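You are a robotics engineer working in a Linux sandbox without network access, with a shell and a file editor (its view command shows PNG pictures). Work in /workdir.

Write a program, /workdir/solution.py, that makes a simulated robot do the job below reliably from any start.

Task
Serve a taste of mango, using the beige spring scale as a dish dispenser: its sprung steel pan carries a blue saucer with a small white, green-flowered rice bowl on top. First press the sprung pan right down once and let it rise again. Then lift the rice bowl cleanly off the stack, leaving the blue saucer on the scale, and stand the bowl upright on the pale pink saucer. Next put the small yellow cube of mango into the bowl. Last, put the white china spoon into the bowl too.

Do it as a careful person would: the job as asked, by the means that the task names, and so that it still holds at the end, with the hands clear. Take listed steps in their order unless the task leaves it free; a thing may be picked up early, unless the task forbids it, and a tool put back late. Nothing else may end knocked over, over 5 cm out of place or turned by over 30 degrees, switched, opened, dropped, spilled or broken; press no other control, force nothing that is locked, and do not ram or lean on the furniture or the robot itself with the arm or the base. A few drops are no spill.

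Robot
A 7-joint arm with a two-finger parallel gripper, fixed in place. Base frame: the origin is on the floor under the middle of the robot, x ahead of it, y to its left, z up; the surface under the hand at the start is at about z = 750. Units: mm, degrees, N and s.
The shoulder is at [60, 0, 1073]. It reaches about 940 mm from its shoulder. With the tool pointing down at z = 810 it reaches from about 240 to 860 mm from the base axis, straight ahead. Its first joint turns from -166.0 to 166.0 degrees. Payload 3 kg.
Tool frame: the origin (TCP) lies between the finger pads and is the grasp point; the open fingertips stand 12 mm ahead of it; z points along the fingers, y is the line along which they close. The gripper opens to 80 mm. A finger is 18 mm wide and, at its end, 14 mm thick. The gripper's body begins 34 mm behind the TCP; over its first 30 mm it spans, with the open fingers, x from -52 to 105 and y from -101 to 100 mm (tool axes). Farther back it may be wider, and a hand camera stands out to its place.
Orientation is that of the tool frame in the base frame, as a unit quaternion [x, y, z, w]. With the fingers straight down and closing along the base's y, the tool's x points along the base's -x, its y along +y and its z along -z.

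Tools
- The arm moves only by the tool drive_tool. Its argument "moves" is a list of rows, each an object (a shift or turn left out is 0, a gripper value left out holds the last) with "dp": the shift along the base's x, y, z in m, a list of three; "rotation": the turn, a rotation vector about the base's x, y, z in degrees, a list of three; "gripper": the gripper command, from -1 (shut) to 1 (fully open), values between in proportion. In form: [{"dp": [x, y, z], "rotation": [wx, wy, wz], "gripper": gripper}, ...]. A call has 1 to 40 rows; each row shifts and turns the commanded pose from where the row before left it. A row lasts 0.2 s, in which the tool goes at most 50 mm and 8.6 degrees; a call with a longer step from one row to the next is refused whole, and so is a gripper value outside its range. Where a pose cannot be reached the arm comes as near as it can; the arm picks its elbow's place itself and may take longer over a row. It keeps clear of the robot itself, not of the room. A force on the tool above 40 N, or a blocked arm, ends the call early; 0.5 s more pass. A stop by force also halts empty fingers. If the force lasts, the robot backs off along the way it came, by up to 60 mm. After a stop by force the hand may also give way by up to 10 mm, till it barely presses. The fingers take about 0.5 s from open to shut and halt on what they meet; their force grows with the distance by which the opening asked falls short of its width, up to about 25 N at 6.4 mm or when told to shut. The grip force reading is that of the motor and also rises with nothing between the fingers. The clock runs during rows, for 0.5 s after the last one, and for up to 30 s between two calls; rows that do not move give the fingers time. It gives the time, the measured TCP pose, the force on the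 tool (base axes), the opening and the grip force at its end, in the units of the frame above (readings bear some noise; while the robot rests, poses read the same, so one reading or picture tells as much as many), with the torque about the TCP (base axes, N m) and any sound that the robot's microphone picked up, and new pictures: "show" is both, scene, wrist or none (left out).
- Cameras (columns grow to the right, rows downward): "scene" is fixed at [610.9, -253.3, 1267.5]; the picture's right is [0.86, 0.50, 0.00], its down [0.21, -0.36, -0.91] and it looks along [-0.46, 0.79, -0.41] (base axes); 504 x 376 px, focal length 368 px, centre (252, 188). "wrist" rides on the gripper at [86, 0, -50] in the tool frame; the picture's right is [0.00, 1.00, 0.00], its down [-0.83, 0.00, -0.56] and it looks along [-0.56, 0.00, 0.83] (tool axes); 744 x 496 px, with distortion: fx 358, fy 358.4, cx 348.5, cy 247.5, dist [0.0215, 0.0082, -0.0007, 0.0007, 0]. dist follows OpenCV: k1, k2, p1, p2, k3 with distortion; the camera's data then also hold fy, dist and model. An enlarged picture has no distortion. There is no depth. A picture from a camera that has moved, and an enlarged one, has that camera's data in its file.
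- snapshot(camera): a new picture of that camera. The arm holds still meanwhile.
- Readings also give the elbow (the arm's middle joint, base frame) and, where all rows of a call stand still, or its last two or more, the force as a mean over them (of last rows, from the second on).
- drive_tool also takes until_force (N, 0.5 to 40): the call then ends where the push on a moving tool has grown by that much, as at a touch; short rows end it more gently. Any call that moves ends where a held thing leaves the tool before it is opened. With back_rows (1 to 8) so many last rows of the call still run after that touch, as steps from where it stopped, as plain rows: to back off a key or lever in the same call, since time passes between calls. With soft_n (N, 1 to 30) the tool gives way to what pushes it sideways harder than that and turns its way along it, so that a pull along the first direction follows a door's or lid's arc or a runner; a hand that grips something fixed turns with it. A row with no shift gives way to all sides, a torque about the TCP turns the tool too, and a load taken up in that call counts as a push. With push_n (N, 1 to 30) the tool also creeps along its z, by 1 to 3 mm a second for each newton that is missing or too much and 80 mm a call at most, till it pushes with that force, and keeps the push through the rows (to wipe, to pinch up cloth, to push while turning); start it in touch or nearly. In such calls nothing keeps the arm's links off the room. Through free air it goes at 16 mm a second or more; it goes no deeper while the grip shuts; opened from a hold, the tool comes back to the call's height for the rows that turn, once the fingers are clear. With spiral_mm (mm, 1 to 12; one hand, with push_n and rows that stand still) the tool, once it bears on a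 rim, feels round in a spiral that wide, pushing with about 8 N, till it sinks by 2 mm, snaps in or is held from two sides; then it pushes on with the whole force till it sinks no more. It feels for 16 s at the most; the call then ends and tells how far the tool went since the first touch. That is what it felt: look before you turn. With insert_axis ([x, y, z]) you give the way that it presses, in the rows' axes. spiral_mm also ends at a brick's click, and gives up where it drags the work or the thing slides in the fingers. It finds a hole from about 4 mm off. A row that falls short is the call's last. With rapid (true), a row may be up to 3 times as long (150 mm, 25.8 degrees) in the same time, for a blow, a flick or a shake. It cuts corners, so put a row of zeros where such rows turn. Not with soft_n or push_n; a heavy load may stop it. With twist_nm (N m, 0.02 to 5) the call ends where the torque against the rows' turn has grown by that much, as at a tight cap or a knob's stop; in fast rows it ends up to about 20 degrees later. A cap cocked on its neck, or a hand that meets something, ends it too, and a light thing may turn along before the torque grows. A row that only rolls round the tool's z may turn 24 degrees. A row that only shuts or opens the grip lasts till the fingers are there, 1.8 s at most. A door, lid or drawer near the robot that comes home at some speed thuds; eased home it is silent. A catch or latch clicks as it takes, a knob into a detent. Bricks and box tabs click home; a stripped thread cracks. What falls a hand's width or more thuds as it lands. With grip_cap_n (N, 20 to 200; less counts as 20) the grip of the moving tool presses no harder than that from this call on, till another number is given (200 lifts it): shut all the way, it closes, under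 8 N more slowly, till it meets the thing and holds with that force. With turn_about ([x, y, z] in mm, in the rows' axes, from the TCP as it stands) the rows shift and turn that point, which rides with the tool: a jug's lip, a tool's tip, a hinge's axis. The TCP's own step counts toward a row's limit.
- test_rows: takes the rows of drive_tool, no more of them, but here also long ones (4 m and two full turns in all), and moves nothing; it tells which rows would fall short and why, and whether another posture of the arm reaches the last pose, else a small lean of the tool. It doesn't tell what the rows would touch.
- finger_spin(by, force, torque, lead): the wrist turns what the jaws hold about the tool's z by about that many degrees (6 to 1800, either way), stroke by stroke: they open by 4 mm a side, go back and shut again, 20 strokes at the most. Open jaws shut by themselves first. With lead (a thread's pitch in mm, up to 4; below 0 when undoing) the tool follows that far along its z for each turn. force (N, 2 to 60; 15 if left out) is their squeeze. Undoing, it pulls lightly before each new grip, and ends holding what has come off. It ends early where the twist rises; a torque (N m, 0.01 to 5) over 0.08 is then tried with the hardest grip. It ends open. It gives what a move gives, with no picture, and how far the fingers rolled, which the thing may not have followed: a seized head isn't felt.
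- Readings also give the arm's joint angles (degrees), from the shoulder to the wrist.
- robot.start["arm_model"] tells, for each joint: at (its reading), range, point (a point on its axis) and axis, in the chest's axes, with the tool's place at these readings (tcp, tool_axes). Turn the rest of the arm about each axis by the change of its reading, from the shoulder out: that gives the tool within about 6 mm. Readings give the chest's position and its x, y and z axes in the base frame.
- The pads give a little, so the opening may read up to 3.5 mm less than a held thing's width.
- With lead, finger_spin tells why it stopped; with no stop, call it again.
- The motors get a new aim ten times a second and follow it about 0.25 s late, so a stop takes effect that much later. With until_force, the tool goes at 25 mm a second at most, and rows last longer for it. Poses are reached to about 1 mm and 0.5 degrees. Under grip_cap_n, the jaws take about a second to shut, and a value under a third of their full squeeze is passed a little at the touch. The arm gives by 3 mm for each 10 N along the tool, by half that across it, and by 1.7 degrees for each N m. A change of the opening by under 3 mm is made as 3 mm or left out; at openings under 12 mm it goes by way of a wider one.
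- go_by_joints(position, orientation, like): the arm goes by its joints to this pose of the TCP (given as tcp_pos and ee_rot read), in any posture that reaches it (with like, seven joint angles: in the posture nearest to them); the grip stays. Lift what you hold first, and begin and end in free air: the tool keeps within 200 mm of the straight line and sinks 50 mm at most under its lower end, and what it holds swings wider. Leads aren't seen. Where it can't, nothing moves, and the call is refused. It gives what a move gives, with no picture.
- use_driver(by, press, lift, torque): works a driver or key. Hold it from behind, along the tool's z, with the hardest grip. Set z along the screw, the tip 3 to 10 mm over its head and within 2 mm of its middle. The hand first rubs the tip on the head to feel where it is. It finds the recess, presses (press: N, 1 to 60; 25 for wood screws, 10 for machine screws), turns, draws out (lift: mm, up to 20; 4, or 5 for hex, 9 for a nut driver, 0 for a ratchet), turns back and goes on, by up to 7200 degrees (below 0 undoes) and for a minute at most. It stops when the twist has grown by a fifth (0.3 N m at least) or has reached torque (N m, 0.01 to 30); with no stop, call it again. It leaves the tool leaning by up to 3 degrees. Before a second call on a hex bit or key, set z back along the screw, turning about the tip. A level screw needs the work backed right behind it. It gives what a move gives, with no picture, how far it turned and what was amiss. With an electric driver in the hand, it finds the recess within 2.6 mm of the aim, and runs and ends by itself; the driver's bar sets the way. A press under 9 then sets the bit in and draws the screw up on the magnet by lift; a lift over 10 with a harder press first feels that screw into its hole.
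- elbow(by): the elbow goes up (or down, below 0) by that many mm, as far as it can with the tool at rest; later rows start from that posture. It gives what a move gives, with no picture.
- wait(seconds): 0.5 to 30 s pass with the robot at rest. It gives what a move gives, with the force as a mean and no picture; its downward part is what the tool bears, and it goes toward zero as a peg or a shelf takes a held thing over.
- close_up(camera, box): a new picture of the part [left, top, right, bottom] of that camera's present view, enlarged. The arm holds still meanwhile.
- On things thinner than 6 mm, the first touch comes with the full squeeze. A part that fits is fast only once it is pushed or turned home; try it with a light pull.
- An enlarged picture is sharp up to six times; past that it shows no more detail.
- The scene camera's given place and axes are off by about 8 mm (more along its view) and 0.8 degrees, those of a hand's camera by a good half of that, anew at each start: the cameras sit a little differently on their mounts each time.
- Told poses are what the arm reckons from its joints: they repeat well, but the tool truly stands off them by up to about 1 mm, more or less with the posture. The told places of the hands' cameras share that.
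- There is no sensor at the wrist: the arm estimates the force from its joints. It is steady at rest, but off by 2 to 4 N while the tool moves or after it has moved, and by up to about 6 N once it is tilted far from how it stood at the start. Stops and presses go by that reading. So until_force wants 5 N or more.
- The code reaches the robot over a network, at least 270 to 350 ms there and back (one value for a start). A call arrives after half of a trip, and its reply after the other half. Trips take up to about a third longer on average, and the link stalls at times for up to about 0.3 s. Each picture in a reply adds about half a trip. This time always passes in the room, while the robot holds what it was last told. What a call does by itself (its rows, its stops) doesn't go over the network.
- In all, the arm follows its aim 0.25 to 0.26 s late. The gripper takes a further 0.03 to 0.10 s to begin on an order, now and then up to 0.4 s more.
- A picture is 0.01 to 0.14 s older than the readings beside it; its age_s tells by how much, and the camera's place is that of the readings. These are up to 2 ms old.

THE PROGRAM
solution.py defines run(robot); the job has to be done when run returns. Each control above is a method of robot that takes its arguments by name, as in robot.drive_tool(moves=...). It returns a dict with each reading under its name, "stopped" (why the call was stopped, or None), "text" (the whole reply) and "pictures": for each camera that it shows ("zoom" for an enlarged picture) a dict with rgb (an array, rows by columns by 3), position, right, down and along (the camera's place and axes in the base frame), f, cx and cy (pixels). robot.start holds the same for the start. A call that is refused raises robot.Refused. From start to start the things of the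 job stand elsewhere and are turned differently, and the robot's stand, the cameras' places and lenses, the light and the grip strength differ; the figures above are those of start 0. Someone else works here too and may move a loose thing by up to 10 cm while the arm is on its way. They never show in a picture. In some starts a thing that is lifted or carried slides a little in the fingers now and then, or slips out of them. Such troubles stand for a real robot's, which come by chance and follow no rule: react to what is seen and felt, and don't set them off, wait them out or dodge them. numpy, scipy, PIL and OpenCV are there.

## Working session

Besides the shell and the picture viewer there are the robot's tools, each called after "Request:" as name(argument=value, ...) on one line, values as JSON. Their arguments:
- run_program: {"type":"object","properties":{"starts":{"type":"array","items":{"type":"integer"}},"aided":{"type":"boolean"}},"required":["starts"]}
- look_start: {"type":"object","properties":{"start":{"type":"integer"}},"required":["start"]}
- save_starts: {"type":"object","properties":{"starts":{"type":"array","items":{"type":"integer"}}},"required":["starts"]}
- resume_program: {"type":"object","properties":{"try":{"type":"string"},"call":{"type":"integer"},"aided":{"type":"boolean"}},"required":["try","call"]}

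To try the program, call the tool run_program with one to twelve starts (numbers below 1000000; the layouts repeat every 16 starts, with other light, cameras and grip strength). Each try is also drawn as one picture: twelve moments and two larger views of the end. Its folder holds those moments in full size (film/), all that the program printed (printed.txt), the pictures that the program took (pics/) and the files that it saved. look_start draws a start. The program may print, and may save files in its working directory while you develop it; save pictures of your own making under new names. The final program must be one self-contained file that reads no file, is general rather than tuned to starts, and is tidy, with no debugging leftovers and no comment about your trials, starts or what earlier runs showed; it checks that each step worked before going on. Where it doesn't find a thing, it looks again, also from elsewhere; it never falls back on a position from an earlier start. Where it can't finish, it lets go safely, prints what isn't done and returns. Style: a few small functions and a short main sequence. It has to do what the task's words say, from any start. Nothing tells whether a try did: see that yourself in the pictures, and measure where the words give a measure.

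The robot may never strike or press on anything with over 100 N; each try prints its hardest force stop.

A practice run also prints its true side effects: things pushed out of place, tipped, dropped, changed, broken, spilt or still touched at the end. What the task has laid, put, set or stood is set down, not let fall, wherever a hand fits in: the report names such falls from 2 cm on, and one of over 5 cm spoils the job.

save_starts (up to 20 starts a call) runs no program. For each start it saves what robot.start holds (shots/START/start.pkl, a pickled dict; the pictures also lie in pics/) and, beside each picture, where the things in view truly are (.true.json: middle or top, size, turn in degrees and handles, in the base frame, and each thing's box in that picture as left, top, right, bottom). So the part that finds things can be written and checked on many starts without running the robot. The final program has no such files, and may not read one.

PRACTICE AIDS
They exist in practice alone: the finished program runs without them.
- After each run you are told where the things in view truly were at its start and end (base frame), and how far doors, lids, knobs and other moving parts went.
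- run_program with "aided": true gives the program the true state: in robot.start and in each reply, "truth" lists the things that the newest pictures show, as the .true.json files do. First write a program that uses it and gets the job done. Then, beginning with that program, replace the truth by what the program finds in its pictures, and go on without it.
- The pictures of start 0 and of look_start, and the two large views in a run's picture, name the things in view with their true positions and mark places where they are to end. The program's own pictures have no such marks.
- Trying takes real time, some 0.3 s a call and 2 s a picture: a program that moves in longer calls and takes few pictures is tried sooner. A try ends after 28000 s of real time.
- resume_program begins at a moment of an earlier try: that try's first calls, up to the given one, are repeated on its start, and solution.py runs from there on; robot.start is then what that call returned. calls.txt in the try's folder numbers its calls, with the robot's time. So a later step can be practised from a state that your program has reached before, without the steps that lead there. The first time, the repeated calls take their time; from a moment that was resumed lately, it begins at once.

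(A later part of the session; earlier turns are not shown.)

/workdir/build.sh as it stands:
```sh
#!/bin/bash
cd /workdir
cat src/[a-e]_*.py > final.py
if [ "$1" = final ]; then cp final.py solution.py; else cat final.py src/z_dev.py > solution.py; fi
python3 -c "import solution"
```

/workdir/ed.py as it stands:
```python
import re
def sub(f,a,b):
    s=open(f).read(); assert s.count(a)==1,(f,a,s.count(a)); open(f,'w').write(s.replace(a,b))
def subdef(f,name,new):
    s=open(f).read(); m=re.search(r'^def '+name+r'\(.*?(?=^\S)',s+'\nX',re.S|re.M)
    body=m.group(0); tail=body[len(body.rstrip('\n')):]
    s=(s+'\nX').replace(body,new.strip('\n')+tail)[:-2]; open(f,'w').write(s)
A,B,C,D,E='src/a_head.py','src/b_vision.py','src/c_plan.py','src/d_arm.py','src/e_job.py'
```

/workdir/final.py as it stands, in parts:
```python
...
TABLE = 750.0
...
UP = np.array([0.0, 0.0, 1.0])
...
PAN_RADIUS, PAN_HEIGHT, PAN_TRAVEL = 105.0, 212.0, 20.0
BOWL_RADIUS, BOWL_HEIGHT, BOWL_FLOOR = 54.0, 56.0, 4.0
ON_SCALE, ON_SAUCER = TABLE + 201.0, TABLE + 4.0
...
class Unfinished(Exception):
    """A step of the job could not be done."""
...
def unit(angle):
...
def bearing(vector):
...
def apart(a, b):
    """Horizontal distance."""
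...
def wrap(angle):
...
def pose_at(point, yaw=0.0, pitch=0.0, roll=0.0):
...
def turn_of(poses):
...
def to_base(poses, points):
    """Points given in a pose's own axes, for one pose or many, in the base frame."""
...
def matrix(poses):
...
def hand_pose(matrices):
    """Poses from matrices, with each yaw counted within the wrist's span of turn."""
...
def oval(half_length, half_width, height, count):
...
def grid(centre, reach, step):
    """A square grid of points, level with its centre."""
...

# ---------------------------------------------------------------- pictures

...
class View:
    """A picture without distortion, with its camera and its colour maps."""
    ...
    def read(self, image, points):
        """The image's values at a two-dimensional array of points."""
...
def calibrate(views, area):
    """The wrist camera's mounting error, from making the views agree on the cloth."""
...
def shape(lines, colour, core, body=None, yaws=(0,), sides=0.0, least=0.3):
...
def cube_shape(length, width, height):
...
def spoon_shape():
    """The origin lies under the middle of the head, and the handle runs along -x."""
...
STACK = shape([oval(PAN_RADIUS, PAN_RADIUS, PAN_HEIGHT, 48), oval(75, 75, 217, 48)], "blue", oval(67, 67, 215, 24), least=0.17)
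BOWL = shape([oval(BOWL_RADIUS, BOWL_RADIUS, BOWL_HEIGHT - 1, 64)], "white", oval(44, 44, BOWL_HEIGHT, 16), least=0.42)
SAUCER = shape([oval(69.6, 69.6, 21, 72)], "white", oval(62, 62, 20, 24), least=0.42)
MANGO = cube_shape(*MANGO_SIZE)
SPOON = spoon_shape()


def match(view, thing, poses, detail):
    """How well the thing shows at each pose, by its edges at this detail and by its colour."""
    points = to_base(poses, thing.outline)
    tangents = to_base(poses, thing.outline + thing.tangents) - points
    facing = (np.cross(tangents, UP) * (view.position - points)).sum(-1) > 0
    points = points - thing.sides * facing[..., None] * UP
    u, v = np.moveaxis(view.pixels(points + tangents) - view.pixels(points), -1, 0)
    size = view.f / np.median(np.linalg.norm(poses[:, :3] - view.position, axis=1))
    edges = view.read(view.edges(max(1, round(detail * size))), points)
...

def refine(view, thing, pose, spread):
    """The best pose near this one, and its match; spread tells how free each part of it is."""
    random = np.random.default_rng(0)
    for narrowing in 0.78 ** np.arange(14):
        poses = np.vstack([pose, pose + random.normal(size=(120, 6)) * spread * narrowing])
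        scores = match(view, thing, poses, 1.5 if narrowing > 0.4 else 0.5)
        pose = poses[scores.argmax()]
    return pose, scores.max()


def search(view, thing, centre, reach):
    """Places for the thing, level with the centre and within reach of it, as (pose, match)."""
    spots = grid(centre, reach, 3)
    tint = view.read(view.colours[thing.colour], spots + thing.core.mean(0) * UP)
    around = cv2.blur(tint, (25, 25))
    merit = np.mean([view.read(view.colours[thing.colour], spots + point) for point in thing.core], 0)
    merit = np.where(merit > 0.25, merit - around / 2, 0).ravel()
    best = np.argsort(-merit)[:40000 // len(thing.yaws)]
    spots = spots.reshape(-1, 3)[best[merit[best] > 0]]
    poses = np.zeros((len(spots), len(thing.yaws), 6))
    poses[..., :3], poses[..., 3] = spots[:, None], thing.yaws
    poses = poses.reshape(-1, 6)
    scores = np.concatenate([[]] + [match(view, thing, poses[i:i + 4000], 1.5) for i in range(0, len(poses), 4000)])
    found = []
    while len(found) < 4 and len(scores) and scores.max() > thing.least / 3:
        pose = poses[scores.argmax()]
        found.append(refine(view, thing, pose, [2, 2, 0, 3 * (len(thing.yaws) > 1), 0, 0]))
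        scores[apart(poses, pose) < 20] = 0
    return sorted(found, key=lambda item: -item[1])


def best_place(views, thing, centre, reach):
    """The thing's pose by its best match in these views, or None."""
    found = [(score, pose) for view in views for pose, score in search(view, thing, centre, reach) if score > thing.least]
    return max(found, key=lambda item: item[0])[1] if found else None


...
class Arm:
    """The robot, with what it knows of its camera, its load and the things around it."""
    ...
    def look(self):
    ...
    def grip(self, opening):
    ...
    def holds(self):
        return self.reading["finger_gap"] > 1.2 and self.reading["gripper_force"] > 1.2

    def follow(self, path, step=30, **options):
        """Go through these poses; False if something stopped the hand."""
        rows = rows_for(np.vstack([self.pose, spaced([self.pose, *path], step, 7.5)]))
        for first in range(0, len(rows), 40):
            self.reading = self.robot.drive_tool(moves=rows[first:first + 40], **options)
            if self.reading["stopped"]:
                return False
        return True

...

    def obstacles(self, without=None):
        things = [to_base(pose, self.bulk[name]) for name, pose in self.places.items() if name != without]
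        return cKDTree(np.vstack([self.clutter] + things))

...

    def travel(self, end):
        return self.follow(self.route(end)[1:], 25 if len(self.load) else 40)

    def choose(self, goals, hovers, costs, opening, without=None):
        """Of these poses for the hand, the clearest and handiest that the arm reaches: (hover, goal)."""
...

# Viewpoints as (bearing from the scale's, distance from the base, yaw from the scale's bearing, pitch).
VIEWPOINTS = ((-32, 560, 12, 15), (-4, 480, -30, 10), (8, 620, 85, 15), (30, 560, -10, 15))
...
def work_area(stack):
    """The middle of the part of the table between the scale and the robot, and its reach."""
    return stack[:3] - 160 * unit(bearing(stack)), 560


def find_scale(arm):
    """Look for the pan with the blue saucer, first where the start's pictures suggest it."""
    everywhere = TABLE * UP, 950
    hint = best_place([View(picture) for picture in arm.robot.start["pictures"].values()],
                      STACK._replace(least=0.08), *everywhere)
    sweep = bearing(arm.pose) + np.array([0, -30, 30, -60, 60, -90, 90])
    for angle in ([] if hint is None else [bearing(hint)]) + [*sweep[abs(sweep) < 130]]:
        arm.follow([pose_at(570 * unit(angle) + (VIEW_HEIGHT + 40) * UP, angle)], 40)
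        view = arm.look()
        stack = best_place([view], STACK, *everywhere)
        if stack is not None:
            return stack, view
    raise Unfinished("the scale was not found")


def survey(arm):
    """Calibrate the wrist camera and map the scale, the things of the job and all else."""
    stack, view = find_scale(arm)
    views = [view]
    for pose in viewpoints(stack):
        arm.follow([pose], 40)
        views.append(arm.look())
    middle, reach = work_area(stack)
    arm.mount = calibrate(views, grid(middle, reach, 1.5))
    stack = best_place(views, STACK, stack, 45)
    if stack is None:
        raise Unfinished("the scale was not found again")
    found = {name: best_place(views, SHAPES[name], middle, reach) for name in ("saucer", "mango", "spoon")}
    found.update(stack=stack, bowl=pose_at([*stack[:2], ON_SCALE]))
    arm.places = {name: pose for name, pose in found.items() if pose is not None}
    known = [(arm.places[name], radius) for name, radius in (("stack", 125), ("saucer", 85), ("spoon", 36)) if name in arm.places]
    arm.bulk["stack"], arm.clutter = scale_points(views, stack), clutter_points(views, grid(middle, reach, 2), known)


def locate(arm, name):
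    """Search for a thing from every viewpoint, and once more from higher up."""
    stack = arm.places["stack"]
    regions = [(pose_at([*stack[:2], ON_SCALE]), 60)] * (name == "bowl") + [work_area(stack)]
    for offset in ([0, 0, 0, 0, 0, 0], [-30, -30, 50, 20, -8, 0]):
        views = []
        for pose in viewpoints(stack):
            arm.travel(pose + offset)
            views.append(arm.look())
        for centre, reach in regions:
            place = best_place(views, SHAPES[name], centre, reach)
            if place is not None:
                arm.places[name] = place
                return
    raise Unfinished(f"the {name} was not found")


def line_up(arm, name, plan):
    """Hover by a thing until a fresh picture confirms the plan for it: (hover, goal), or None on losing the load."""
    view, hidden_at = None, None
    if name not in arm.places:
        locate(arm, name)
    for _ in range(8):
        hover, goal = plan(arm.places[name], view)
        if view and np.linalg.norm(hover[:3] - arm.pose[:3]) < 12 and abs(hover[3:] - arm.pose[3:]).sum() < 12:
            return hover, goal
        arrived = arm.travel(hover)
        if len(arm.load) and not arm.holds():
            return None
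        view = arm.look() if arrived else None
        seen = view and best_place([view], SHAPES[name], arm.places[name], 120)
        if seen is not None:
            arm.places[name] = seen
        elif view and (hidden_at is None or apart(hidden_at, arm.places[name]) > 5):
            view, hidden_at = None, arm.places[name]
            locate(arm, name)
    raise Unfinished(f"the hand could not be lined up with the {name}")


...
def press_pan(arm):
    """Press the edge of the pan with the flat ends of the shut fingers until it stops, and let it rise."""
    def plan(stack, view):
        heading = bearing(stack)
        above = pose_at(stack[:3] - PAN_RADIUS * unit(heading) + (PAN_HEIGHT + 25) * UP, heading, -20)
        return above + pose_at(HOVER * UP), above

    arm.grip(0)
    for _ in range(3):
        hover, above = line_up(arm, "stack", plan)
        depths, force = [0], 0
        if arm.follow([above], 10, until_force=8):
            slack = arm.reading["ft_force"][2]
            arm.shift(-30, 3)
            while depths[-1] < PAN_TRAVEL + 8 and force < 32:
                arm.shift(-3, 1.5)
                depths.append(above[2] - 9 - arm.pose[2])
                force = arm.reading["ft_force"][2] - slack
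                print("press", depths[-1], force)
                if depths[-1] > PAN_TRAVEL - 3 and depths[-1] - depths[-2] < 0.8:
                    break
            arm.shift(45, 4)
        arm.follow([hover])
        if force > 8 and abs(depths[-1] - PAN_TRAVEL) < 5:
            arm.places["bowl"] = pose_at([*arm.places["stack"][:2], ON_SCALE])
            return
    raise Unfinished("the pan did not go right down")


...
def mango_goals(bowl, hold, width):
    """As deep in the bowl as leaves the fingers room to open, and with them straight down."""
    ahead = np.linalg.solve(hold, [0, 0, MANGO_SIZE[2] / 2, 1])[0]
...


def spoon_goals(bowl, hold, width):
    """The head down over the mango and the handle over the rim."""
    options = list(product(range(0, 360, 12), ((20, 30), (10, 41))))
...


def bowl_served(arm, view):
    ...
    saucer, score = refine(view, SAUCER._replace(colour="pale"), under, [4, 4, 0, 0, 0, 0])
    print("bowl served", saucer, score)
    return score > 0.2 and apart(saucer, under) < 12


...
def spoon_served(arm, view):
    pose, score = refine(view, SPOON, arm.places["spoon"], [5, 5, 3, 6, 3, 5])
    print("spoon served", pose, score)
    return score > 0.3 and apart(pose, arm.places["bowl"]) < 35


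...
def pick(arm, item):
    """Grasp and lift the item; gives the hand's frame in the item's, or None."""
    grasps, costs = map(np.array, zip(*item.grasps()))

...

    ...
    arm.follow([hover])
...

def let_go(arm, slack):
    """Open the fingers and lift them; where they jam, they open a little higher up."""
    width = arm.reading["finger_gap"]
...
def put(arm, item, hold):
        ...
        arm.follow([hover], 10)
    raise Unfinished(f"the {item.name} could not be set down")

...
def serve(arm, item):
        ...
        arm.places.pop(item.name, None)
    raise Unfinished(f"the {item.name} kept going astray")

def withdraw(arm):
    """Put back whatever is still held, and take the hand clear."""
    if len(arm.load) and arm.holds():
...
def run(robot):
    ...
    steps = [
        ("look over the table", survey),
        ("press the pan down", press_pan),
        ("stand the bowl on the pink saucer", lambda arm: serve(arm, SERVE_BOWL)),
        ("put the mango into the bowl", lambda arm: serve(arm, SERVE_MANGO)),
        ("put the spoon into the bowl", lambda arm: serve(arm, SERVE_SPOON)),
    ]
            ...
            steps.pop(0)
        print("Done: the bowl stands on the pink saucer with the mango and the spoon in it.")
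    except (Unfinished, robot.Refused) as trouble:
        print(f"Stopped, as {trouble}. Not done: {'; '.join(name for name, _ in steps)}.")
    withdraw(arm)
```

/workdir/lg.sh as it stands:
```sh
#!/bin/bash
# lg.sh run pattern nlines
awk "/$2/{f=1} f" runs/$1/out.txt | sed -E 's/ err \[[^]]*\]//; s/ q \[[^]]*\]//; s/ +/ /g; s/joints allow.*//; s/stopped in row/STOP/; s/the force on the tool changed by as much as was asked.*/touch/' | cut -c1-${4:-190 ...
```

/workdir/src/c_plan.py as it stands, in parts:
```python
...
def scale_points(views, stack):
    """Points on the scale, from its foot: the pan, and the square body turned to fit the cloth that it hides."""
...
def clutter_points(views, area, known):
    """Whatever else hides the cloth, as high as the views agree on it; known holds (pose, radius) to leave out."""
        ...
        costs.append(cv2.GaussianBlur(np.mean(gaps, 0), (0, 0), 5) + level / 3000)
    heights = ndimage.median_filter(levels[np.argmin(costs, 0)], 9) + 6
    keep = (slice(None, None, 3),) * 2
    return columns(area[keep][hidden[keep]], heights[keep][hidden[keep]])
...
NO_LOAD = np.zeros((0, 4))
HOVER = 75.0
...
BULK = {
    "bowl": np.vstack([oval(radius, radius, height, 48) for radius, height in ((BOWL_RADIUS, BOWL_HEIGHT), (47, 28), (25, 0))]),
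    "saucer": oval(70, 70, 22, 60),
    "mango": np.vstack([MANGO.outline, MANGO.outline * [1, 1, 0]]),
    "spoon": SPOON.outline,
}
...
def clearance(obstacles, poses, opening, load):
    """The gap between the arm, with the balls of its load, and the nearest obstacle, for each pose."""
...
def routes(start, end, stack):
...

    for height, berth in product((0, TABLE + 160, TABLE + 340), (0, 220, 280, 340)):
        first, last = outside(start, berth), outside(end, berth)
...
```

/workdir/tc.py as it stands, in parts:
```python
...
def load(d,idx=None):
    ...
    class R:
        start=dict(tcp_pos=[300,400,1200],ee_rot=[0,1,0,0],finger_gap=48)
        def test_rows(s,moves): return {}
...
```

View /workdir/v/a.png

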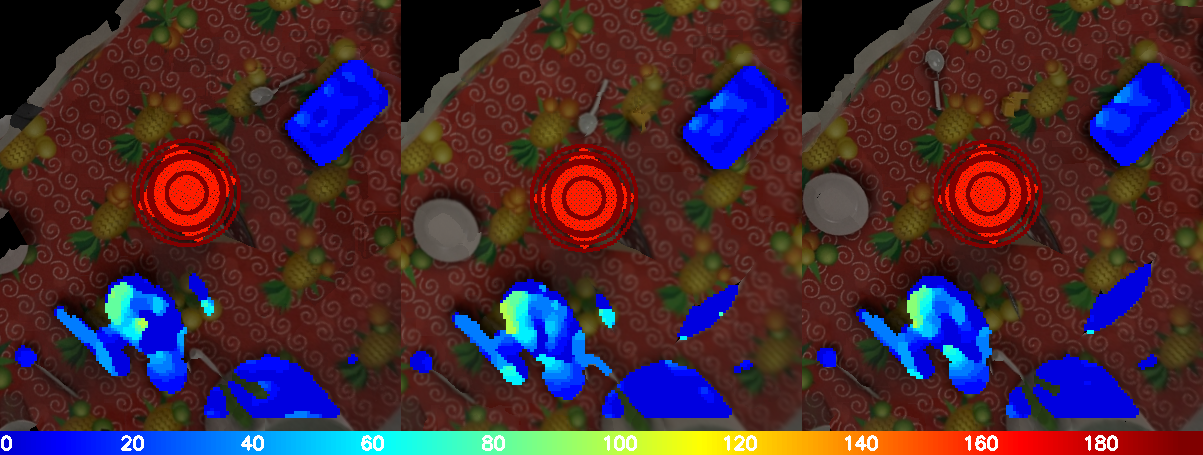

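```bash
cd /workdir; python3 - <<'E'
from ed import *
sub(C,'''    heights = ndimage.median_filter(levels[np.argmin(costs, 0)], 9) + 6
''','''    heights = ndimage.maximum_filter(ndimage.median_filter(levels[np.argmin(costs, 0)], 11) * hidden, 45) + 4
''')
sub(B,'''BOWL = shape([oval(BOWL_RADIUS, BOWL_RADIUS, BOWL_HEIGHT - 1, 64)], "white", oval(44, 44, BOWL_HEIGHT, 16), least=0.42)''','''BOWL = shape([oval(53.7, 53.7, 55.3, 96)], "white", oval(44, 44, BOWL_HEIGHT, 16), least=0.42)''')
sub(B,'''SPOON = spoon_shape()
''','''SPOON = spoon_shape()

# The ways in which each thing may stand, as (shape, height of its foot).
STANCES = {
    "stack": [(STACK, TABLE)],
    "saucer": [(SAUCER, TABLE)],
    "bowl": [(BOWL, ON_SCALE), (BOWL, ON_SAUCER), (BOWL, TABLE)],
    "mango": [(MANGO, TABLE), (cube_shape(32, 24, 28), TABLE), (cube_shape(28, 24, 32), TABLE)],
    "spoon": [(SPOON, TABLE)],
}
''')
subdef(B,'best_place','''
def find(views, name, centre, reach, lenience=1.0, share=1.0):
    """The thing's pose by its best match in these views, or None."""
    found = []
    for view, (thing, level) in product(views, STANCES[name]):
        thing = thing._replace(least=thing.least * lenience, share=share)
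        found += [item for item in search(view, thing, pose_at([*centre[:2], level]), reach) if item[1] > thing.least]
    return max(found, key=lambda item: item[1])[0] if found else None


def find_near(view, name, expected):
    """The same in a close view, which may cut the thing off."""
    return find([view], name, expected, 130, lenience=0.85, share=0.5)


def slid_hold(view, hand, name, hold):
    """The hand's frame in that of the held thing, corrected if the picture shows that it has slid."""
    slides = np.array([[x, 0, -drop, 0, swing, 0] for x, drop, swing in product(range(-7, 8), range(24), range(-60, 61, 3))], float)
    poses = hand_pose(matrix(hand) @ matrix(slides) @ np.linalg.inv(hold))
    thing = STANCES[name][0][0]._replace(colour="pale", share=0.3)
    scores = match_many(view, thing, poses, 1.0) - abs(slides) @ [0.01, 0, 0.003, 0, 0.004, 0]
    shift = np.linalg.norm(poses[scores.argmax(), :3] - poses[abs(slides).sum(1).argmin(), :3])
    print("held", slides[scores.argmax()], scores.max(), shift)
    return np.linalg.inv(matrix(poses[scores.argmax()])) @ matrix(hand) if scores.max() > 0.3 and shift > 9 else hold
''')
sub(B,'''def refine(view''','''def match_many(view, thing, poses, detail):
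    return np.concatenate([[]] + [match(view, thing, poses[i:i + 4000], detail) for i in range(0, len(poses), 4000)])


def refine(view''')
sub(B,'''np.concatenate([[]] + [match(view, thing, poses[i:i + 4000], 1.5) for i in range(0, len(poses), 4000)])''','match_many(view, thing, poses, 1.5)')
sub(C,'''    for height, berth in product((0, TABLE + 160''','''    yield [start, end]
    for height, berth in product((0, TABLE + 160''')
sub(D,'''    def obstacles(self''','''    def raise_elbow(self):
        self.reading = self.robot.elbow(by=100)

    def obstacles(self''')
sub(D,'''    def travel(self''','''    def fits(self, pose):
        return clearance(self.obstacles(), pose[None], self.reading["finger_gap"], self.load)[0] > 15

    def travel(self''')
E
cat > src/e_job.py <<'E'
# ---------------------------------------------------------------- looking round

# Viewpoints as (bearing from the scale's, distance from the base, yaw from the scale's bearing, pitch).
VIEWPOINTS = ((-32, 560, 12, 15), (-4, 480, -30, 10), (8, 620, 85, 15), (30, 560, -10, 15))
VIEW_HEIGHT = TABLE + 440


def viewpoints(stack):
    return [pose_at(distance * unit(bearing(stack) + side) + VIEW_HEIGHT * UP, bearing(stack) + yaw, pitch)
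            for side, distance, yaw, pitch in VIEWPOINTS]


def work_area(stack):
    """The middle of the part of the table between the scale and the robot, and its reach."""
    return stack[:3] - 160 * unit(bearing(stack)), 560


def find_scale(arm):
    """Look for the pan with the blue saucer, first where the start's pictures suggest it."""
    everywhere = TABLE * UP, 950
    hint = find([View(picture) for picture in arm.robot.start["pictures"].values()], "stack", *everywhere, lenience=0.5)
    sweep = bearing(arm.pose) + np.array([0, -30, 30, -60, 60, -90, 90])
    for angle in ([] if hint is None else [bearing(hint)]) + [*sweep[abs(sweep) < 130]]:
        arm.follow([pose_at(570 * unit(angle) + (VIEW_HEIGHT + 40) * UP, angle)], 40)
        view = arm.look()
        stack = find([view], "stack", *everywhere)
        if stack is not None:
            return stack, view
    raise Unfinished("the scale was not found")


def survey(arm):
    """Calibrate the wrist camera and map the scale, the things of the job and all else."""
    stack, view = find_scale(arm)
    views = [view]
    for pose in viewpoints(stack):
        arm.follow([pose], 40)
        views.append(arm.look())
    arm.raise_elbow()
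    middle, reach = work_area(stack)
    arm.mount = calibrate(views, grid(middle, reach, 1.5))
    stack = find(views, "stack", stack, 130)
    if stack is None:
        raise Unfinished("the scale was not found again")
    found = {name: find(views, name, middle, reach) for name in ("saucer", "mango", "spoon")}
    found.update(stack=stack, bowl=pose_at([*stack[:2], ON_SCALE]))
    arm.places = {name: pose for name, pose in found.items() if pose is not None}
    known = [(arm.places[name], radius) for name, radius in (("stack", 125), ("saucer", 85), ("spoon", 36)) if name in arm.places]
    arm.bulk["stack"], arm.clutter = scale_points(views, stack), clutter_points(views, grid(middle, reach, 2), known)


def looks_around(arm, name):
    """Places seen for a thing: from close by first if the hand is loaded, then from all viewpoints, twice."""
    start, stack = arm.pose, arm.places["stack"]
    if len(arm.load) and name in arm.places:
        for pose in (start + pose_at(ahead * unit(start[3]) + 110 * UP) for ahead in (-100, 0, 100)):
            if arm.fits(pose) and arm.travel(pose):
                yield find_near(arm.look(), name, arm.places[name])
    for offset in ([0, 0, 0, 0, 0, 0], [-30, -30, 50, 20, -8, 0]):
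        views = []
        for pose in viewpoints(stack):
            arm.travel(pose + offset)
            views.append(arm.look())
        arm.raise_elbow()
        yield find(views, name, *work_area(stack))


def locate(arm, name):
    for place in looks_around(arm, name):
        if place is not None:
            arm.places[name] = place
            return
    raise Unfinished(f"the {name} was not found")


def line_up(arm, name, plan):
    """Hover by a thing until a fresh picture confirms the plan for it: (hover, goal), or None on losing the load."""
    view, hidden_at = None, None
    if name not in arm.places:
        locate(arm, name)
    for _ in range(8):
        hover, goal = plan(arm.places[name], view)
        if view and np.linalg.norm(hover[:3] - arm.pose[:3]) < 12 and abs(hover[3:] - arm.pose[3:]).sum() < 12:
            return hover, goal
        arrived = not arm.has_lost_load() and arm.travel(hover)
        if arm.has_lost_load():
            return None
        view = arm.look() if arrived else None
        seen = view and find_near(view, name, arm.places[name])
        if seen is not None:
            arm.places[name] = seen
        elif view and (hidden_at is None or apart(hidden_at, arm.places[name]) > 5):
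            view, hidden_at = None, arm.places[name]
            locate(arm, name)
    raise Unfinished(f"the hand could not be lined up with the {name}")


# ---------------------------------------------------------------- pressing the pan

def over_rim(stack, view):
    """The flat ends of the shut fingers 9 mm over the pan's near edge, clear of its inner slope: (hover, goal)."""
    heading = bearing(stack)
    goal = pose_at(stack[:3] - PAN_RADIUS * unit(heading) + (PAN_HEIGHT + 25) * UP, heading, -20)
    return goal + pose_at(HOVER * UP), goal


def push_to_stop(arm):
    """Push down from just over the pan until it gives no more; True if that took its whole travel."""
    rest, slack = arm.pose[2] - 9, arm.reading["ft_force"][2]
    arm.shift(-30, 3)
    depth, force, giving = 0, 0, True
    while giving and depth < PAN_TRAVEL + 8 and force < 32:
        arm.shift(-3, 1.5)
        before, depth, force = depth, rest - arm.pose[2], arm.reading["ft_force"][2] - slack
        giving = depth < PAN_TRAVEL - 3 or depth - before > 0.8
        print("press", depth, force)
    arm.shift(45, 4)
    return force > 8 and abs(depth - PAN_TRAVEL) < 5


def press_pan(arm):
    """Press the pan right down, and see that it stands at its old height again."""
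    arm.grip(0)
    for _ in range(3):
        hover, goal = line_up(arm, "stack", over_rim)
        pressed = arm.follow([goal], 10, until_force=8) and push_to_stop(arm)
        arm.follow([hover])
        if pressed:
            line_up(arm, "stack", over_rim)
            arm.places["bowl"] = pose_at([*arm.places["stack"][:2], ON_SCALE])
            return
    raise Unfinished("the pan did not go right down")


# ---------------------------------------------------------------- how each thing is taken, put and checked

def bowl_grasps():
    """One finger in and one out of the rim, leaning with the wall: (hand in the thing's axes, cost)."""
    return [(pose_at(46.7 * unit(yaw - 90 * side) + 41 * UP, yaw, 0, 15 * side), 0)
            for yaw, side in product(range(0, 360, 12), (1, -1))]


def mango_grasps():
    """Across the narrower way if there is room, leaning or a little askew if there is not."""
    return [(pose_at(shift * unit(face + skew) + 22 * UP, face + skew, pitch),
             abs(skew) / 3 + abs(pitch) / 6 + abs(shift) / 2 + face % 180 / 25)
            for face, skew, pitch, shift in product((0, 90, 180, 270), (0, -12, 12, -24, 24),
                                                    (0, -10, -18, -25, 10, 20, 30, 45), (0, -6, 6))]


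def spoon_grasps():
    """On the handle near the head, the fingertips just off the table, best with half the lean it will have in the bowl."""
    return [(pose_at([-along, 0, 13 + abs(pitch) / 9 + abs(roll) / 3], yaw, pitch, roll),
             abs(pitch + 10 * np.cos(np.radians(yaw))) / 6 + abs(roll) + (along - 43) / 2)
            for along, yaw, pitch, roll in product((43, 53), (0, 180), range(-20, 41, 10), (0, -10, 10))]


def bowl_goals(saucer, hold, width):
    """Upright in the middle of the saucer: (poses of the hand, costs)."""
    feet = np.array([pose_at([*saucer[:2], ON_SAUCER], yaw) for yaw in range(0, 360, 12)])
    return hand_pose(matrix(feet) @ hold), 0


def mango_goals(bowl, hold, width):
    """As deep in the bowl as leaves the fingers room to open, and with them straight down."""
    ahead = np.linalg.solve(hold, [0, 0, 12, 1])[0]
    hands = [pose_at(bowl[:3] - ahead * unit(yaw) + (width + 6) * UP, yaw) for yaw in range(0, 360, 12)]
    return hand_pose(matrix(np.array(hands))), 0


def spoon_goals(bowl, hold, width):
    """The head down over the mango and the handle over the rim."""
    options = product(range(0, 360, 12), ((20, 30), (10, 41)))
    heads = np.array([pose_at(bowl[:3] + 11 * unit(yaw) + height * UP, yaw, pitch) for yaw, (pitch, height) in options])
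    return hand_pose(matrix(heads) @ hold), (20 - heads[:, 4]) / 2


def bowl_served(view, bowl, released):
    """The saucer's edge shows evenly round the bowl."""
    under = pose_at([*bowl[:2], TABLE])
    saucer, score = refine(view, SAUCER._replace(colour="pale"), under, [4, 4, 0, 0, 0, 0])
    print("bowl served", saucer, score)
    return score > 0.25 and apart(saucer, under) < 12


def mango_served(view, bowl, released):
    """Yellow shows over the bowl's floor."""
    inside = bowl[:3] + (BOWL_FLOOR + 20) * UP + np.array([oval(r, r, 0, 12) for r in (5, 12, 19)])
    print("mango served", view.read(view.colours["yellow"], inside).mean())
    return view.read(view.colours["yellow"], inside).mean() > 0.25


def spoon_served(view, bowl, released):
    """The spoon shows with its head in the bowl."""
    spoon, score = refine(view, SPOON._replace(colour="pale"), released, [5, 5, 3, 6, 3, 5])
    print("spoon served", spoon - released, score)
    return score > 0.25 and apart(spoon, bowl) < 35


# opening: of the fingers on their way in; leaning: they come in along their own axis; soft: it takes a light grip;
# rise: its height over its goal while the target is looked at; sink: how far past the goal it feels for support;
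# early: how far short of the goal it may find it; slack: how far the fingers open to let go.
Item = namedtuple("Item", "name target grasps goals served opening leaning soft rise sink early slack")
SERVE_BOWL = Item("bowl", "saucer", bowl_grasps, bowl_goals, bowl_served, 34, False, False, 50, 8, 5, 22)
SERVE_MANGO = Item("mango", "bowl", mango_grasps, mango_goals, mango_served, 48, True, True, 64, 0, 5, 5)
SERVE_SPOON = Item("spoon", "bowl", spoon_grasps, spoon_goals, spoon_served, 22, True, False, 50, 3, 11, 12)


# ---------------------------------------------------------------- picking and placing

def squeeze_lightly(arm):
    """Narrow the grip by small steps until a soft thing just presses back."""
    for opening in np.arange(40, 18, -3.1):
        arm.grip(opening)
        if arm.reading["gripper_force"] > 0.8:
            break
    if arm.reading["gripper_force"] < 3:
        arm.grip(opening + 4)
        arm.grip(opening - 1.3)


def pick(arm, item):
    """Grasp and lift the item; gives the hand's frame in the item's, or None."""
    grasps, costs = map(np.array, zip(*item.grasps()))

    def plan(place, view):
        goals = hand_pose(matrix(place) @ matrix(grasps))
        back = turn_of(goals).apply(UP) if item.leaning else UP[None]
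        return arm.choose(goals, goals + np.pad(HOVER * back, ((0, 0), (0, 3))), costs, item.opening, item.name)

    arm.grip(item.opening)
    hover, goal = line_up(arm, item.name, plan)
    arm.follow([hover])
    if arm.follow([goal], 5, until_force=7) or np.linalg.norm(arm.pose[:3] - goal[:3]) < 4:
        if item.soft:
            squeeze_lightly(arm)
        else:
            arm.grip(0)
    hold = np.linalg.inv(matrix(arm.places[item.name])) @ matrix(arm.pose)
    if arm.holds():
        arm.follow([hover], 8)
    if not arm.holds():
        arm.grip(item.opening)
        arm.follow([hover], 10)
        return None
    bulk = to_base(hand_pose(np.linalg.inv(hold)), BULK[item.name][::5])
    arm.load, arm.taken_at = np.pad(bulk, ((0, 0), (0, 1))), (hover, goal)
    del arm.places[item.name]
    return hold


def let_go(arm, slack):
    """Open the fingers and lift them; where they jam, they open a little higher up."""
    width = arm.reading["finger_gap"]
    for _ in range(3):
        arm.grip(width + slack)
        if arm.reading["finger_gap"] > width + slack - 1:
            break
        arm.grip(width)
        arm.shift(4)
    arm.load = NO_LOAD
    arm.shift(HOVER)


def put(arm, item, hold):
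    """Carry the item to its target and set it down by touch; gives its pose where it left the fingers."""
    seen_hold = hold

    def plan(target, view):
        nonlocal seen_hold
        if view and not item.soft:
            seen_hold = slid_hold(view, arm.pose, item.name, hold)
        width = arm.reading["finger_gap"]
        goals, costs = item.goals(target, seen_hold, width)
        return arm.choose(goals, goals + pose_at(item.rise * UP), costs, width, item.target if item.soft else None)

    for allowance in (0, 10, 20):
        lined_up = line_up(arm, item.target, plan)
        if lined_up:
            hover, goal = lined_up
            if arm.follow([hover]) and arm.follow([goal + pose_at(14 * UP)], 5, until_force=6):
                arm.follow([goal - pose_at(item.sink * UP)], 2, until_force=5)
        if arm.has_lost_load() or arm.pose[2] - goal[2] < item.early + allowance:
            released = hand_pose(matrix(arm.pose) @ np.linalg.inv(seen_hold))
            let_go(arm, item.slack)
            return released
        arm.follow([hover], 10)
    raise Unfinished(f"the {item.name} could not be set down")


def is_served(arm, item, released):
    """Look down on the bowl, from two sides if need be, and tell whether the item has ended up right."""
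    spot, yaws = arm.places[item.target], np.arange(0, 360, 12)
    for _ in range(2):
        poses = hand_pose(matrix(np.array([pose_at([*spot[:2], TABLE + 150] + 40 * unit(yaw), yaw, 5) for yaw in yaws])))
        arm.travel(arm.choose(poses, poses, 0, arm.reading["finger_gap"])[0])
        view = arm.look()
        bowl = find_near(view, "bowl", spot)
        if bowl is not None:
            arm.places["bowl"] = bowl
            if item.served(view, bowl, released):
                return True
        yaws = yaws[abs(wrap(yaws - arm.pose[3])) > 50]
    return False


def serve(arm, item):
    """Take the item to its target; one that goes astray is looked for and taken again."""
    for _ in range(8):
        hold = pick(arm, item)
        if hold is None:
            continue
        if is_served(arm, item, put(arm, item, hold)):
            return
    raise Unfinished(f"the {item.name} kept going astray")


def serve_bowl(arm):
    serve(arm, SERVE_BOWL)
    arm.travel(viewpoints(arm.places["stack"])[1])
    if find([arm.look()], "stack", arm.places["stack"], 30) is None:
        locate(arm, "stack")


def withdraw(arm):
    """Put back whatever is still held, and take the hand clear."""
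    if len(arm.load) and arm.holds():
        hover, goal = arm.taken_at
        arm.travel(hover)
        arm.follow([goal], 4, until_force=6)
        let_go(arm, 15)
    if "stack" in arm.places:
        arm.travel(viewpoints(arm.places["stack"])[1])


def run(robot):
    arm = Arm(robot)
    steps = [
        ("look over the table", survey),
        ("press the pan down and let it rise", press_pan),
        ("stand the bowl on the pink saucer, leaving the blue one", serve_bowl),
        ("put the mango into the bowl", lambda arm: serve(arm, SERVE_MANGO)),
        ("put the spoon into the bowl", lambda arm: serve(arm, SERVE_SPOON)),
    ]
    try:
        while steps:
            steps[0][1](arm)
            steps.pop(0)
        print("Done: the bowl stands on the pink saucer with the mango and the spoon in it.")
    except (Unfinished, robot.Refused) as trouble:
        print(f"Stopped, as {trouble}. Not done: {'; '.join(name for name, _ in steps)}.")
    withdraw(arm)
E
python3 - <<'E'
from ed import *
sub(D,'''    def follow(self''','''    def has_lost_load(self):
        return len(self.load) > 0 and not self.holds()

    def follow(self''')
E
cat > src/z_dev.py <<'E'


# ---- development logging
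import pickle, time, re
np.set_printoptions(precision=1, suppress=True, linewidth=200)
LOG, OUT, NOTES = [], [], []
def _wrap(owner, name, show):
    fn = getattr(owner, name) if owner else globals()[name]
    def inner(*a, **k):
        r = fn(*a, **k); m = show(r, *a, **k)
        if m: OUT.append(m)
        return r
    setattr(owner, name, inner) if owner else globals().__setitem__(name, inner)
_print = print
def print(*a):
    OUT.append(' '.join(f'{x:.2f}' if isinstance(x, (float, np.floating)) else str(x) for x in a))
    if str(a[0]).startswith(('Done', 'Stopped')): _print(a[0][:5] if a[0][0] == 'D' else a[0])
_names = {id(t.outline): f'{k}{i if k == "mango" else ""}' for k, v in STANCES.items() for i, (t, _) in enumerate(v)}
def _look(r, arm):
    p = dict(r.picture); p['rgb'] = cv2.imencode('.jpg', p['rgb'][..., ::-1], [1, 97])[1]
    LOG.append((len(LOG), arm.pose, p, arm.mount.copy())); return f'look #{len(LOG) - 1}'
def _state(arm):
    r = arm.reading; s = r['stopped'] or ''
    if 'left the tool' in s: NOTES.append(f"SLIP z{arm.pose[2]:.0f}")
    elif s and 'as much as was asked' not in s: NOTES.append(s[:60])
    return f"F {r['ft_force']} gap {r['finger_gap']} {r['gripper_force']} q {np.round(r['joint angles']).astype(int)} el {np.round(r['elbow']).astype(int)} {r.get('heard') or ''} {s[:75]}"
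_wrap(Arm, 'look', _look)
_wrap(Arm, 'follow', lambda r, arm, path, *a, **k: f"t{arm.reading['clock']} go({len(path)}) {path[-1]} err {(arm.pose - path[-1])[:3]} " + _state(arm))
_wrap(Arm, 'raise_elbow', lambda r, arm: f"t{arm.reading['clock']} elbow " + _state(arm))
_wrap(Arm, 'grip', lambda r, arm, o: f"grip {o:.1f}: {arm.reading['finger_gap']} {arm.reading['gripper_force']}")
_wrap(Arm, 'choose', lambda r, arm, g, h, c, o, w=None: f"choose {r[1]} gap {clearance(arm.obstacles(w), r[1][None], o, NO_LOAD)}")
_wrap(None, 'search', lambda r, v, th, c, reach: r and f"  search {_names[id(th.outline)]} {reach}: " + '; '.join(f'{p[:4]} {s:.2f}' for p, s in r[:2]))
_wrap(None, 'survey', lambda r, arm: f"SURVEY {arm.mount} {arm.places}")
def _step(n):
    def show(r, arm, item, *a):
        ok = r is not None and bool(np.any(r))
        if not ok: NOTES.append(f'{n} {item.name} no')
        return f"== {n} {item.name}: {ok}"
    return show
for _n in ('pick', 'put', 'is_served'): _wrap(None, _n, _step(_n))
_wrap(None, 'locate', lambda r, arm, name: NOTES.append(f'locate {name}') or f"== located {name} {arm.places[name]}")
_wrap(None, 'slid_hold', lambda r, v, h, name, hold: None if r is hold else NOTES.append(f'slid {name}'))
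_run = run
def run(robot):
    try: _run(robot)
    finally:
        pickle.dump(LOG, open('log.pkl', 'wb')); open('out.txt', 'w').write('\n'.join(OUT) + '\n')
        if NOTES: _print(', '.join(NOTES))
E
sed -i "s/s\/ q \\\\\[\[^]\]\*\\\\\]\/\/;/s\/ q \\\\[[^]]*\\\\] el \\\\[[^]]*\\\\]\/\/;/" lg.sh; cat lg.sh; ./build.sh; python3 tc.py 011_start12 011_start5 011_start6 011_start2
```

```text
#!/bin/bash
# lg.sh run pattern nlines
awk "/$2/{f=1} f" runs/$1/out.txt | sed -E 's/ err \[[^]]*\]//; s/ q \[[^]]*\] el \[[^]]*\]//; s/ +/ /g; s/joints allow.*//; s/stopped in row/STOP/; s/the force on the tool changed by as much as was asked.*/touch/' | cut -c1-${4:-190} | head -${3:-40}
mango [301. 658. 750. 146.   0.   0.] [295.1 659.  772.  -10.  -25.    0. ] [ 7.3 28.9] 9 28.893652245377318
spoon [194.2 738.4 750.  -65.    0.    0. ] [176.  777.3 764.1 115.   10.    0. ] [17.4 67.2] 6 60.6148032958112
mango [296. 705. 750.  37.   0.   0.] [296. 705. 772.  37. -18.   0.] [21.1 29.9] 9 29.94319050600913
spoon [308.4 601.2 750.  -26.    0.    0. ] [269.7 620.1 766.3 154.   30.    0. ] [19.7 64.7] 6 57.59442306680178
mango [288. 582. 750.  54.   0.   0.] [283.5 578.  772.   42.  -25.    0. ] [16.9 38.5] 2 26.22197176515874
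spoon [298.6 368.  750.   -8.    0.    0. ] [256.1 374.  763.   -8.    0.    0. ] [ 51. 126.] 2 56.638061896925635
mango [173. 651. 750.  54.   0.   0.] [173. 651. 772. 144.  45.   0.] [29.1 65.8] 6 59.68256188801453
spoon [ 63.6 523.4 750.   -9.    0.    0. ] [ 21.1 530.1 764.1 171.   10.    0. ] [ 51.3 125.2] 2 51.17301606041245
```

Request:
run_program(starts=[2,3,12,14])

```text
start 2: the program ran to its end; ended at 245 s after 117 calls; force stops 0; side effects: none; picture: runs/012_start2/film.png
truly, at the start (base frame, mm): spring scale pan middle [318.0, 601.0, 951.0], slid to 2.2 (shut 0.0, open 22.0); green-flowered rice bowl middle [318.0, 601.0, 979.0], turned -135.0 degrees; melamine saucer middle [252.0, 309.0, 761.0], turned 69.0 degrees; mango piece middle [173.0, 651.0, 762.0], turned 54.0 degrees; china spoon middle [28.0, 529.0, 757.0], turned -9.0 degrees; melamine saucer middle [318.0, 601.0, 958.0], turned -135.0 degrees
truly, at the end (base frame, mm): spring scale pan middle [318.0, 601.0, 952.0], slid to 0.6 (shut 0.0, open 22.0); green-flowered rice bowl middle [252.0, 312.0, 782.0], turned -121.0 degrees; melamine saucer middle [253.0, 309.0, 761.0], turned 69.0 degrees; mango piece middle [246.0, 311.0, 770.0], turned 19.0 degrees; china spoon middle [235.0, 319.0, 802.0], turned -12.0 degrees; melamine saucer middle [318.0, 601.0, 960.0], turned -135.0 degrees; spring scale middle [318.0, 601.0, 833.0], turned -135.0 degrees
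truly, parts that move: spring scale pan slides from 0 (shut) to 22 (open) mm: 2.2 at the start, 0.6 to 22 on the way, 0.6 at the end; spring scale needle turns from 0 (shut) to 360 (open) degrees: 35.2 at the start, 10 to 35.2 on the way, 10 at the end; salad spinner crank turns from 0 (shut) to 360 (open) degrees: 0 at the start, 0 to 0 on the way, 0 at the end
Done:
pick spoon no, slid spoon

start 3: the program ran to its end; ended at 308 s after 150 calls; force stops 0; side effects: none; picture: runs/012_start3/film.png
truly, at the start (base frame, mm): spring scale pan middle [424.0, 636.0, 951.0], slid to 2.2 (shut 0.0, open 22.0); green-flowered rice bowl middle [424.0, 636.0, 979.0], turned -135.0 degrees; melamine saucer middle [436.0, 330.0, 761.0], turned -112.0 degrees; mango piece middle [244.0, 675.0, 762.0], turned 85.0 degrees; china spoon middle [193.0, 528.0, 757.0], turned -174.0 degrees; melamine saucer middle [424.0, 636.0, 958.0], turned -135.0 degrees
truly, at the end (base frame, mm): spring scale pan middle [424.0, 637.0, 952.0], slid to 0.6 (shut 0.0, open 22.0); green-flowered rice bowl middle [433.0, 332.0, 782.0], turned -133.0 degrees; melamine saucer middle [436.0, 330.0, 761.0], turned -112.0 degrees; china spoon middle [449.0, 337.0, 802.0], turned -167.0 degrees; melamine saucer middle [424.0, 637.0, 960.0], turned -135.0 degrees
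truly, parts that move: spring scale pan slides from 0 (shut) to 22 (open) mm: 2.2 at the start, 0.6 to 22 on the way, 0.6 at the end; spring scale needle turns from 0 (shut) to 360 (open) degrees: 35.2 at the start, 35.2 to 35.2 on the way, 35.2 at the end; salad spinner crank turns from 0 (shut) to 360 (open) degrees: 0 at the start, 0 to 0 on the way, 0 at the end
Done:
slid bowl, pick spoon no, SLIP z816, pick spoon no, SLIP z796, pick spoon no, SLIP z838, pick spoon no, locate bowl

start 12: the program ran to its end; ended at 256 s after 114 calls; force stops 0; side effects: none; picture: runs/012_start12/film.png
truly, at the start (base frame, mm): spring scale pan middle [389.0, 601.0, 951.0], slid to 2.2 (shut 0.0, open 22.0); green-flowered rice bowl middle [389.0, 601.0, 979.0], turned -135.0 degrees; melamine saucer middle [478.0, 216.0, 761.0], turned -106.0 degrees; mango piece middle [301.0, 658.0, 762.0], turned 146.0 degrees; china spoon middle [179.0, 771.0, 757.0], turned -65.0 degrees; melamine saucer middle [389.0, 601.0, 958.0], turned -135.0 degrees
truly, at the end (base frame, mm): spring scale pan middle [390.0, 600.0, 952.0], slid to 0.6 (shut 0.0, open 22.0); green-flowered rice bowl middle [479.0, 218.0, 782.0], turned -133.0 degrees; melamine saucer middle [478.0, 216.0, 761.0], turned -106.0 degrees; mango piece middle [477.0, 219.0, 770.0], turned 166.0 degrees; china spoon middle [473.0, 235.0, 803.0], turned -75.0 degrees; melamine saucer middle [390.0, 600.0, 960.0], turned -134.0 degrees; spring scale middle [390.0, 600.0, 833.0], turned -134.0 degrees
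truly, parts that move: spring scale pan slides from 0 (shut) to 22 (open) mm: 2.2 at the start, 0.6 to 22 on the way, 0.6 at the end; spring scale needle turns from 0 (shut) to 360 (open) degrees: 35.2 at the start, 10 to 40.9 on the way, 10.1 at the end; salad spinner crank turns from 0 (shut) to 360 (open) degrees: 0 at the start, 0 to 0 on the way, 0 at the end
Done:
locate spoon

start 14: the program ran to its end; ended at 218 s after 97 calls; force stops 0; side effects: none; picture: runs/012_start14/film.png
truly, at the start (base frame, mm): spring scale pan middle [424.0, 636.0, 951.0], slid to 2.2 (shut 0.0, open 22.0); green-flowered rice bowl middle [424.0, 636.0, 979.0], turned -135.0 degrees; melamine saucer middle [518.0, 230.0, 761.0], turned 99.0 degrees; mango piece middle [515.0, 434.0, 762.0], turned 37.0 degrees; china spoon middle [182.0, 634.0, 757.0], turned -3.0 degrees; melamine saucer middle [424.0, 636.0, 958.0], turned -135.0 degrees
truly, at the end (base frame, mm): spring scale pan middle [424.0, 637.0, 952.0], slid to 0.6 (shut 0.0, open 22.0); green-flowered rice bowl middle [518.0, 230.0, 782.0], turned -136.0 degrees; melamine saucer middle [518.0, 230.0, 761.0], turned 99.0 degrees; mango piece middle [520.0, 234.0, 770.0], turned 36.0 degrees; china spoon middle [498.0, 231.0, 804.0], turned 0.0 degrees; melamine saucer middle [424.0, 637.0, 960.0], turned -135.0 degrees
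truly, parts that move: spring scale pan slides from 0 (shut) to 22 (open) mm: 2.2 at the start, 0.6 to 22 on the way, 0.6 at the end; spring scale needle turns from 0 (shut) to 360 (open) degrees: 35.2 at the start, 10 to 356.4 on the way, 10 at the end; salad spinner crank turns from 0 (shut) to 360 (open) degrees: 0 at the start, 0 to 0 on the way, 0 at the end
Done:
```

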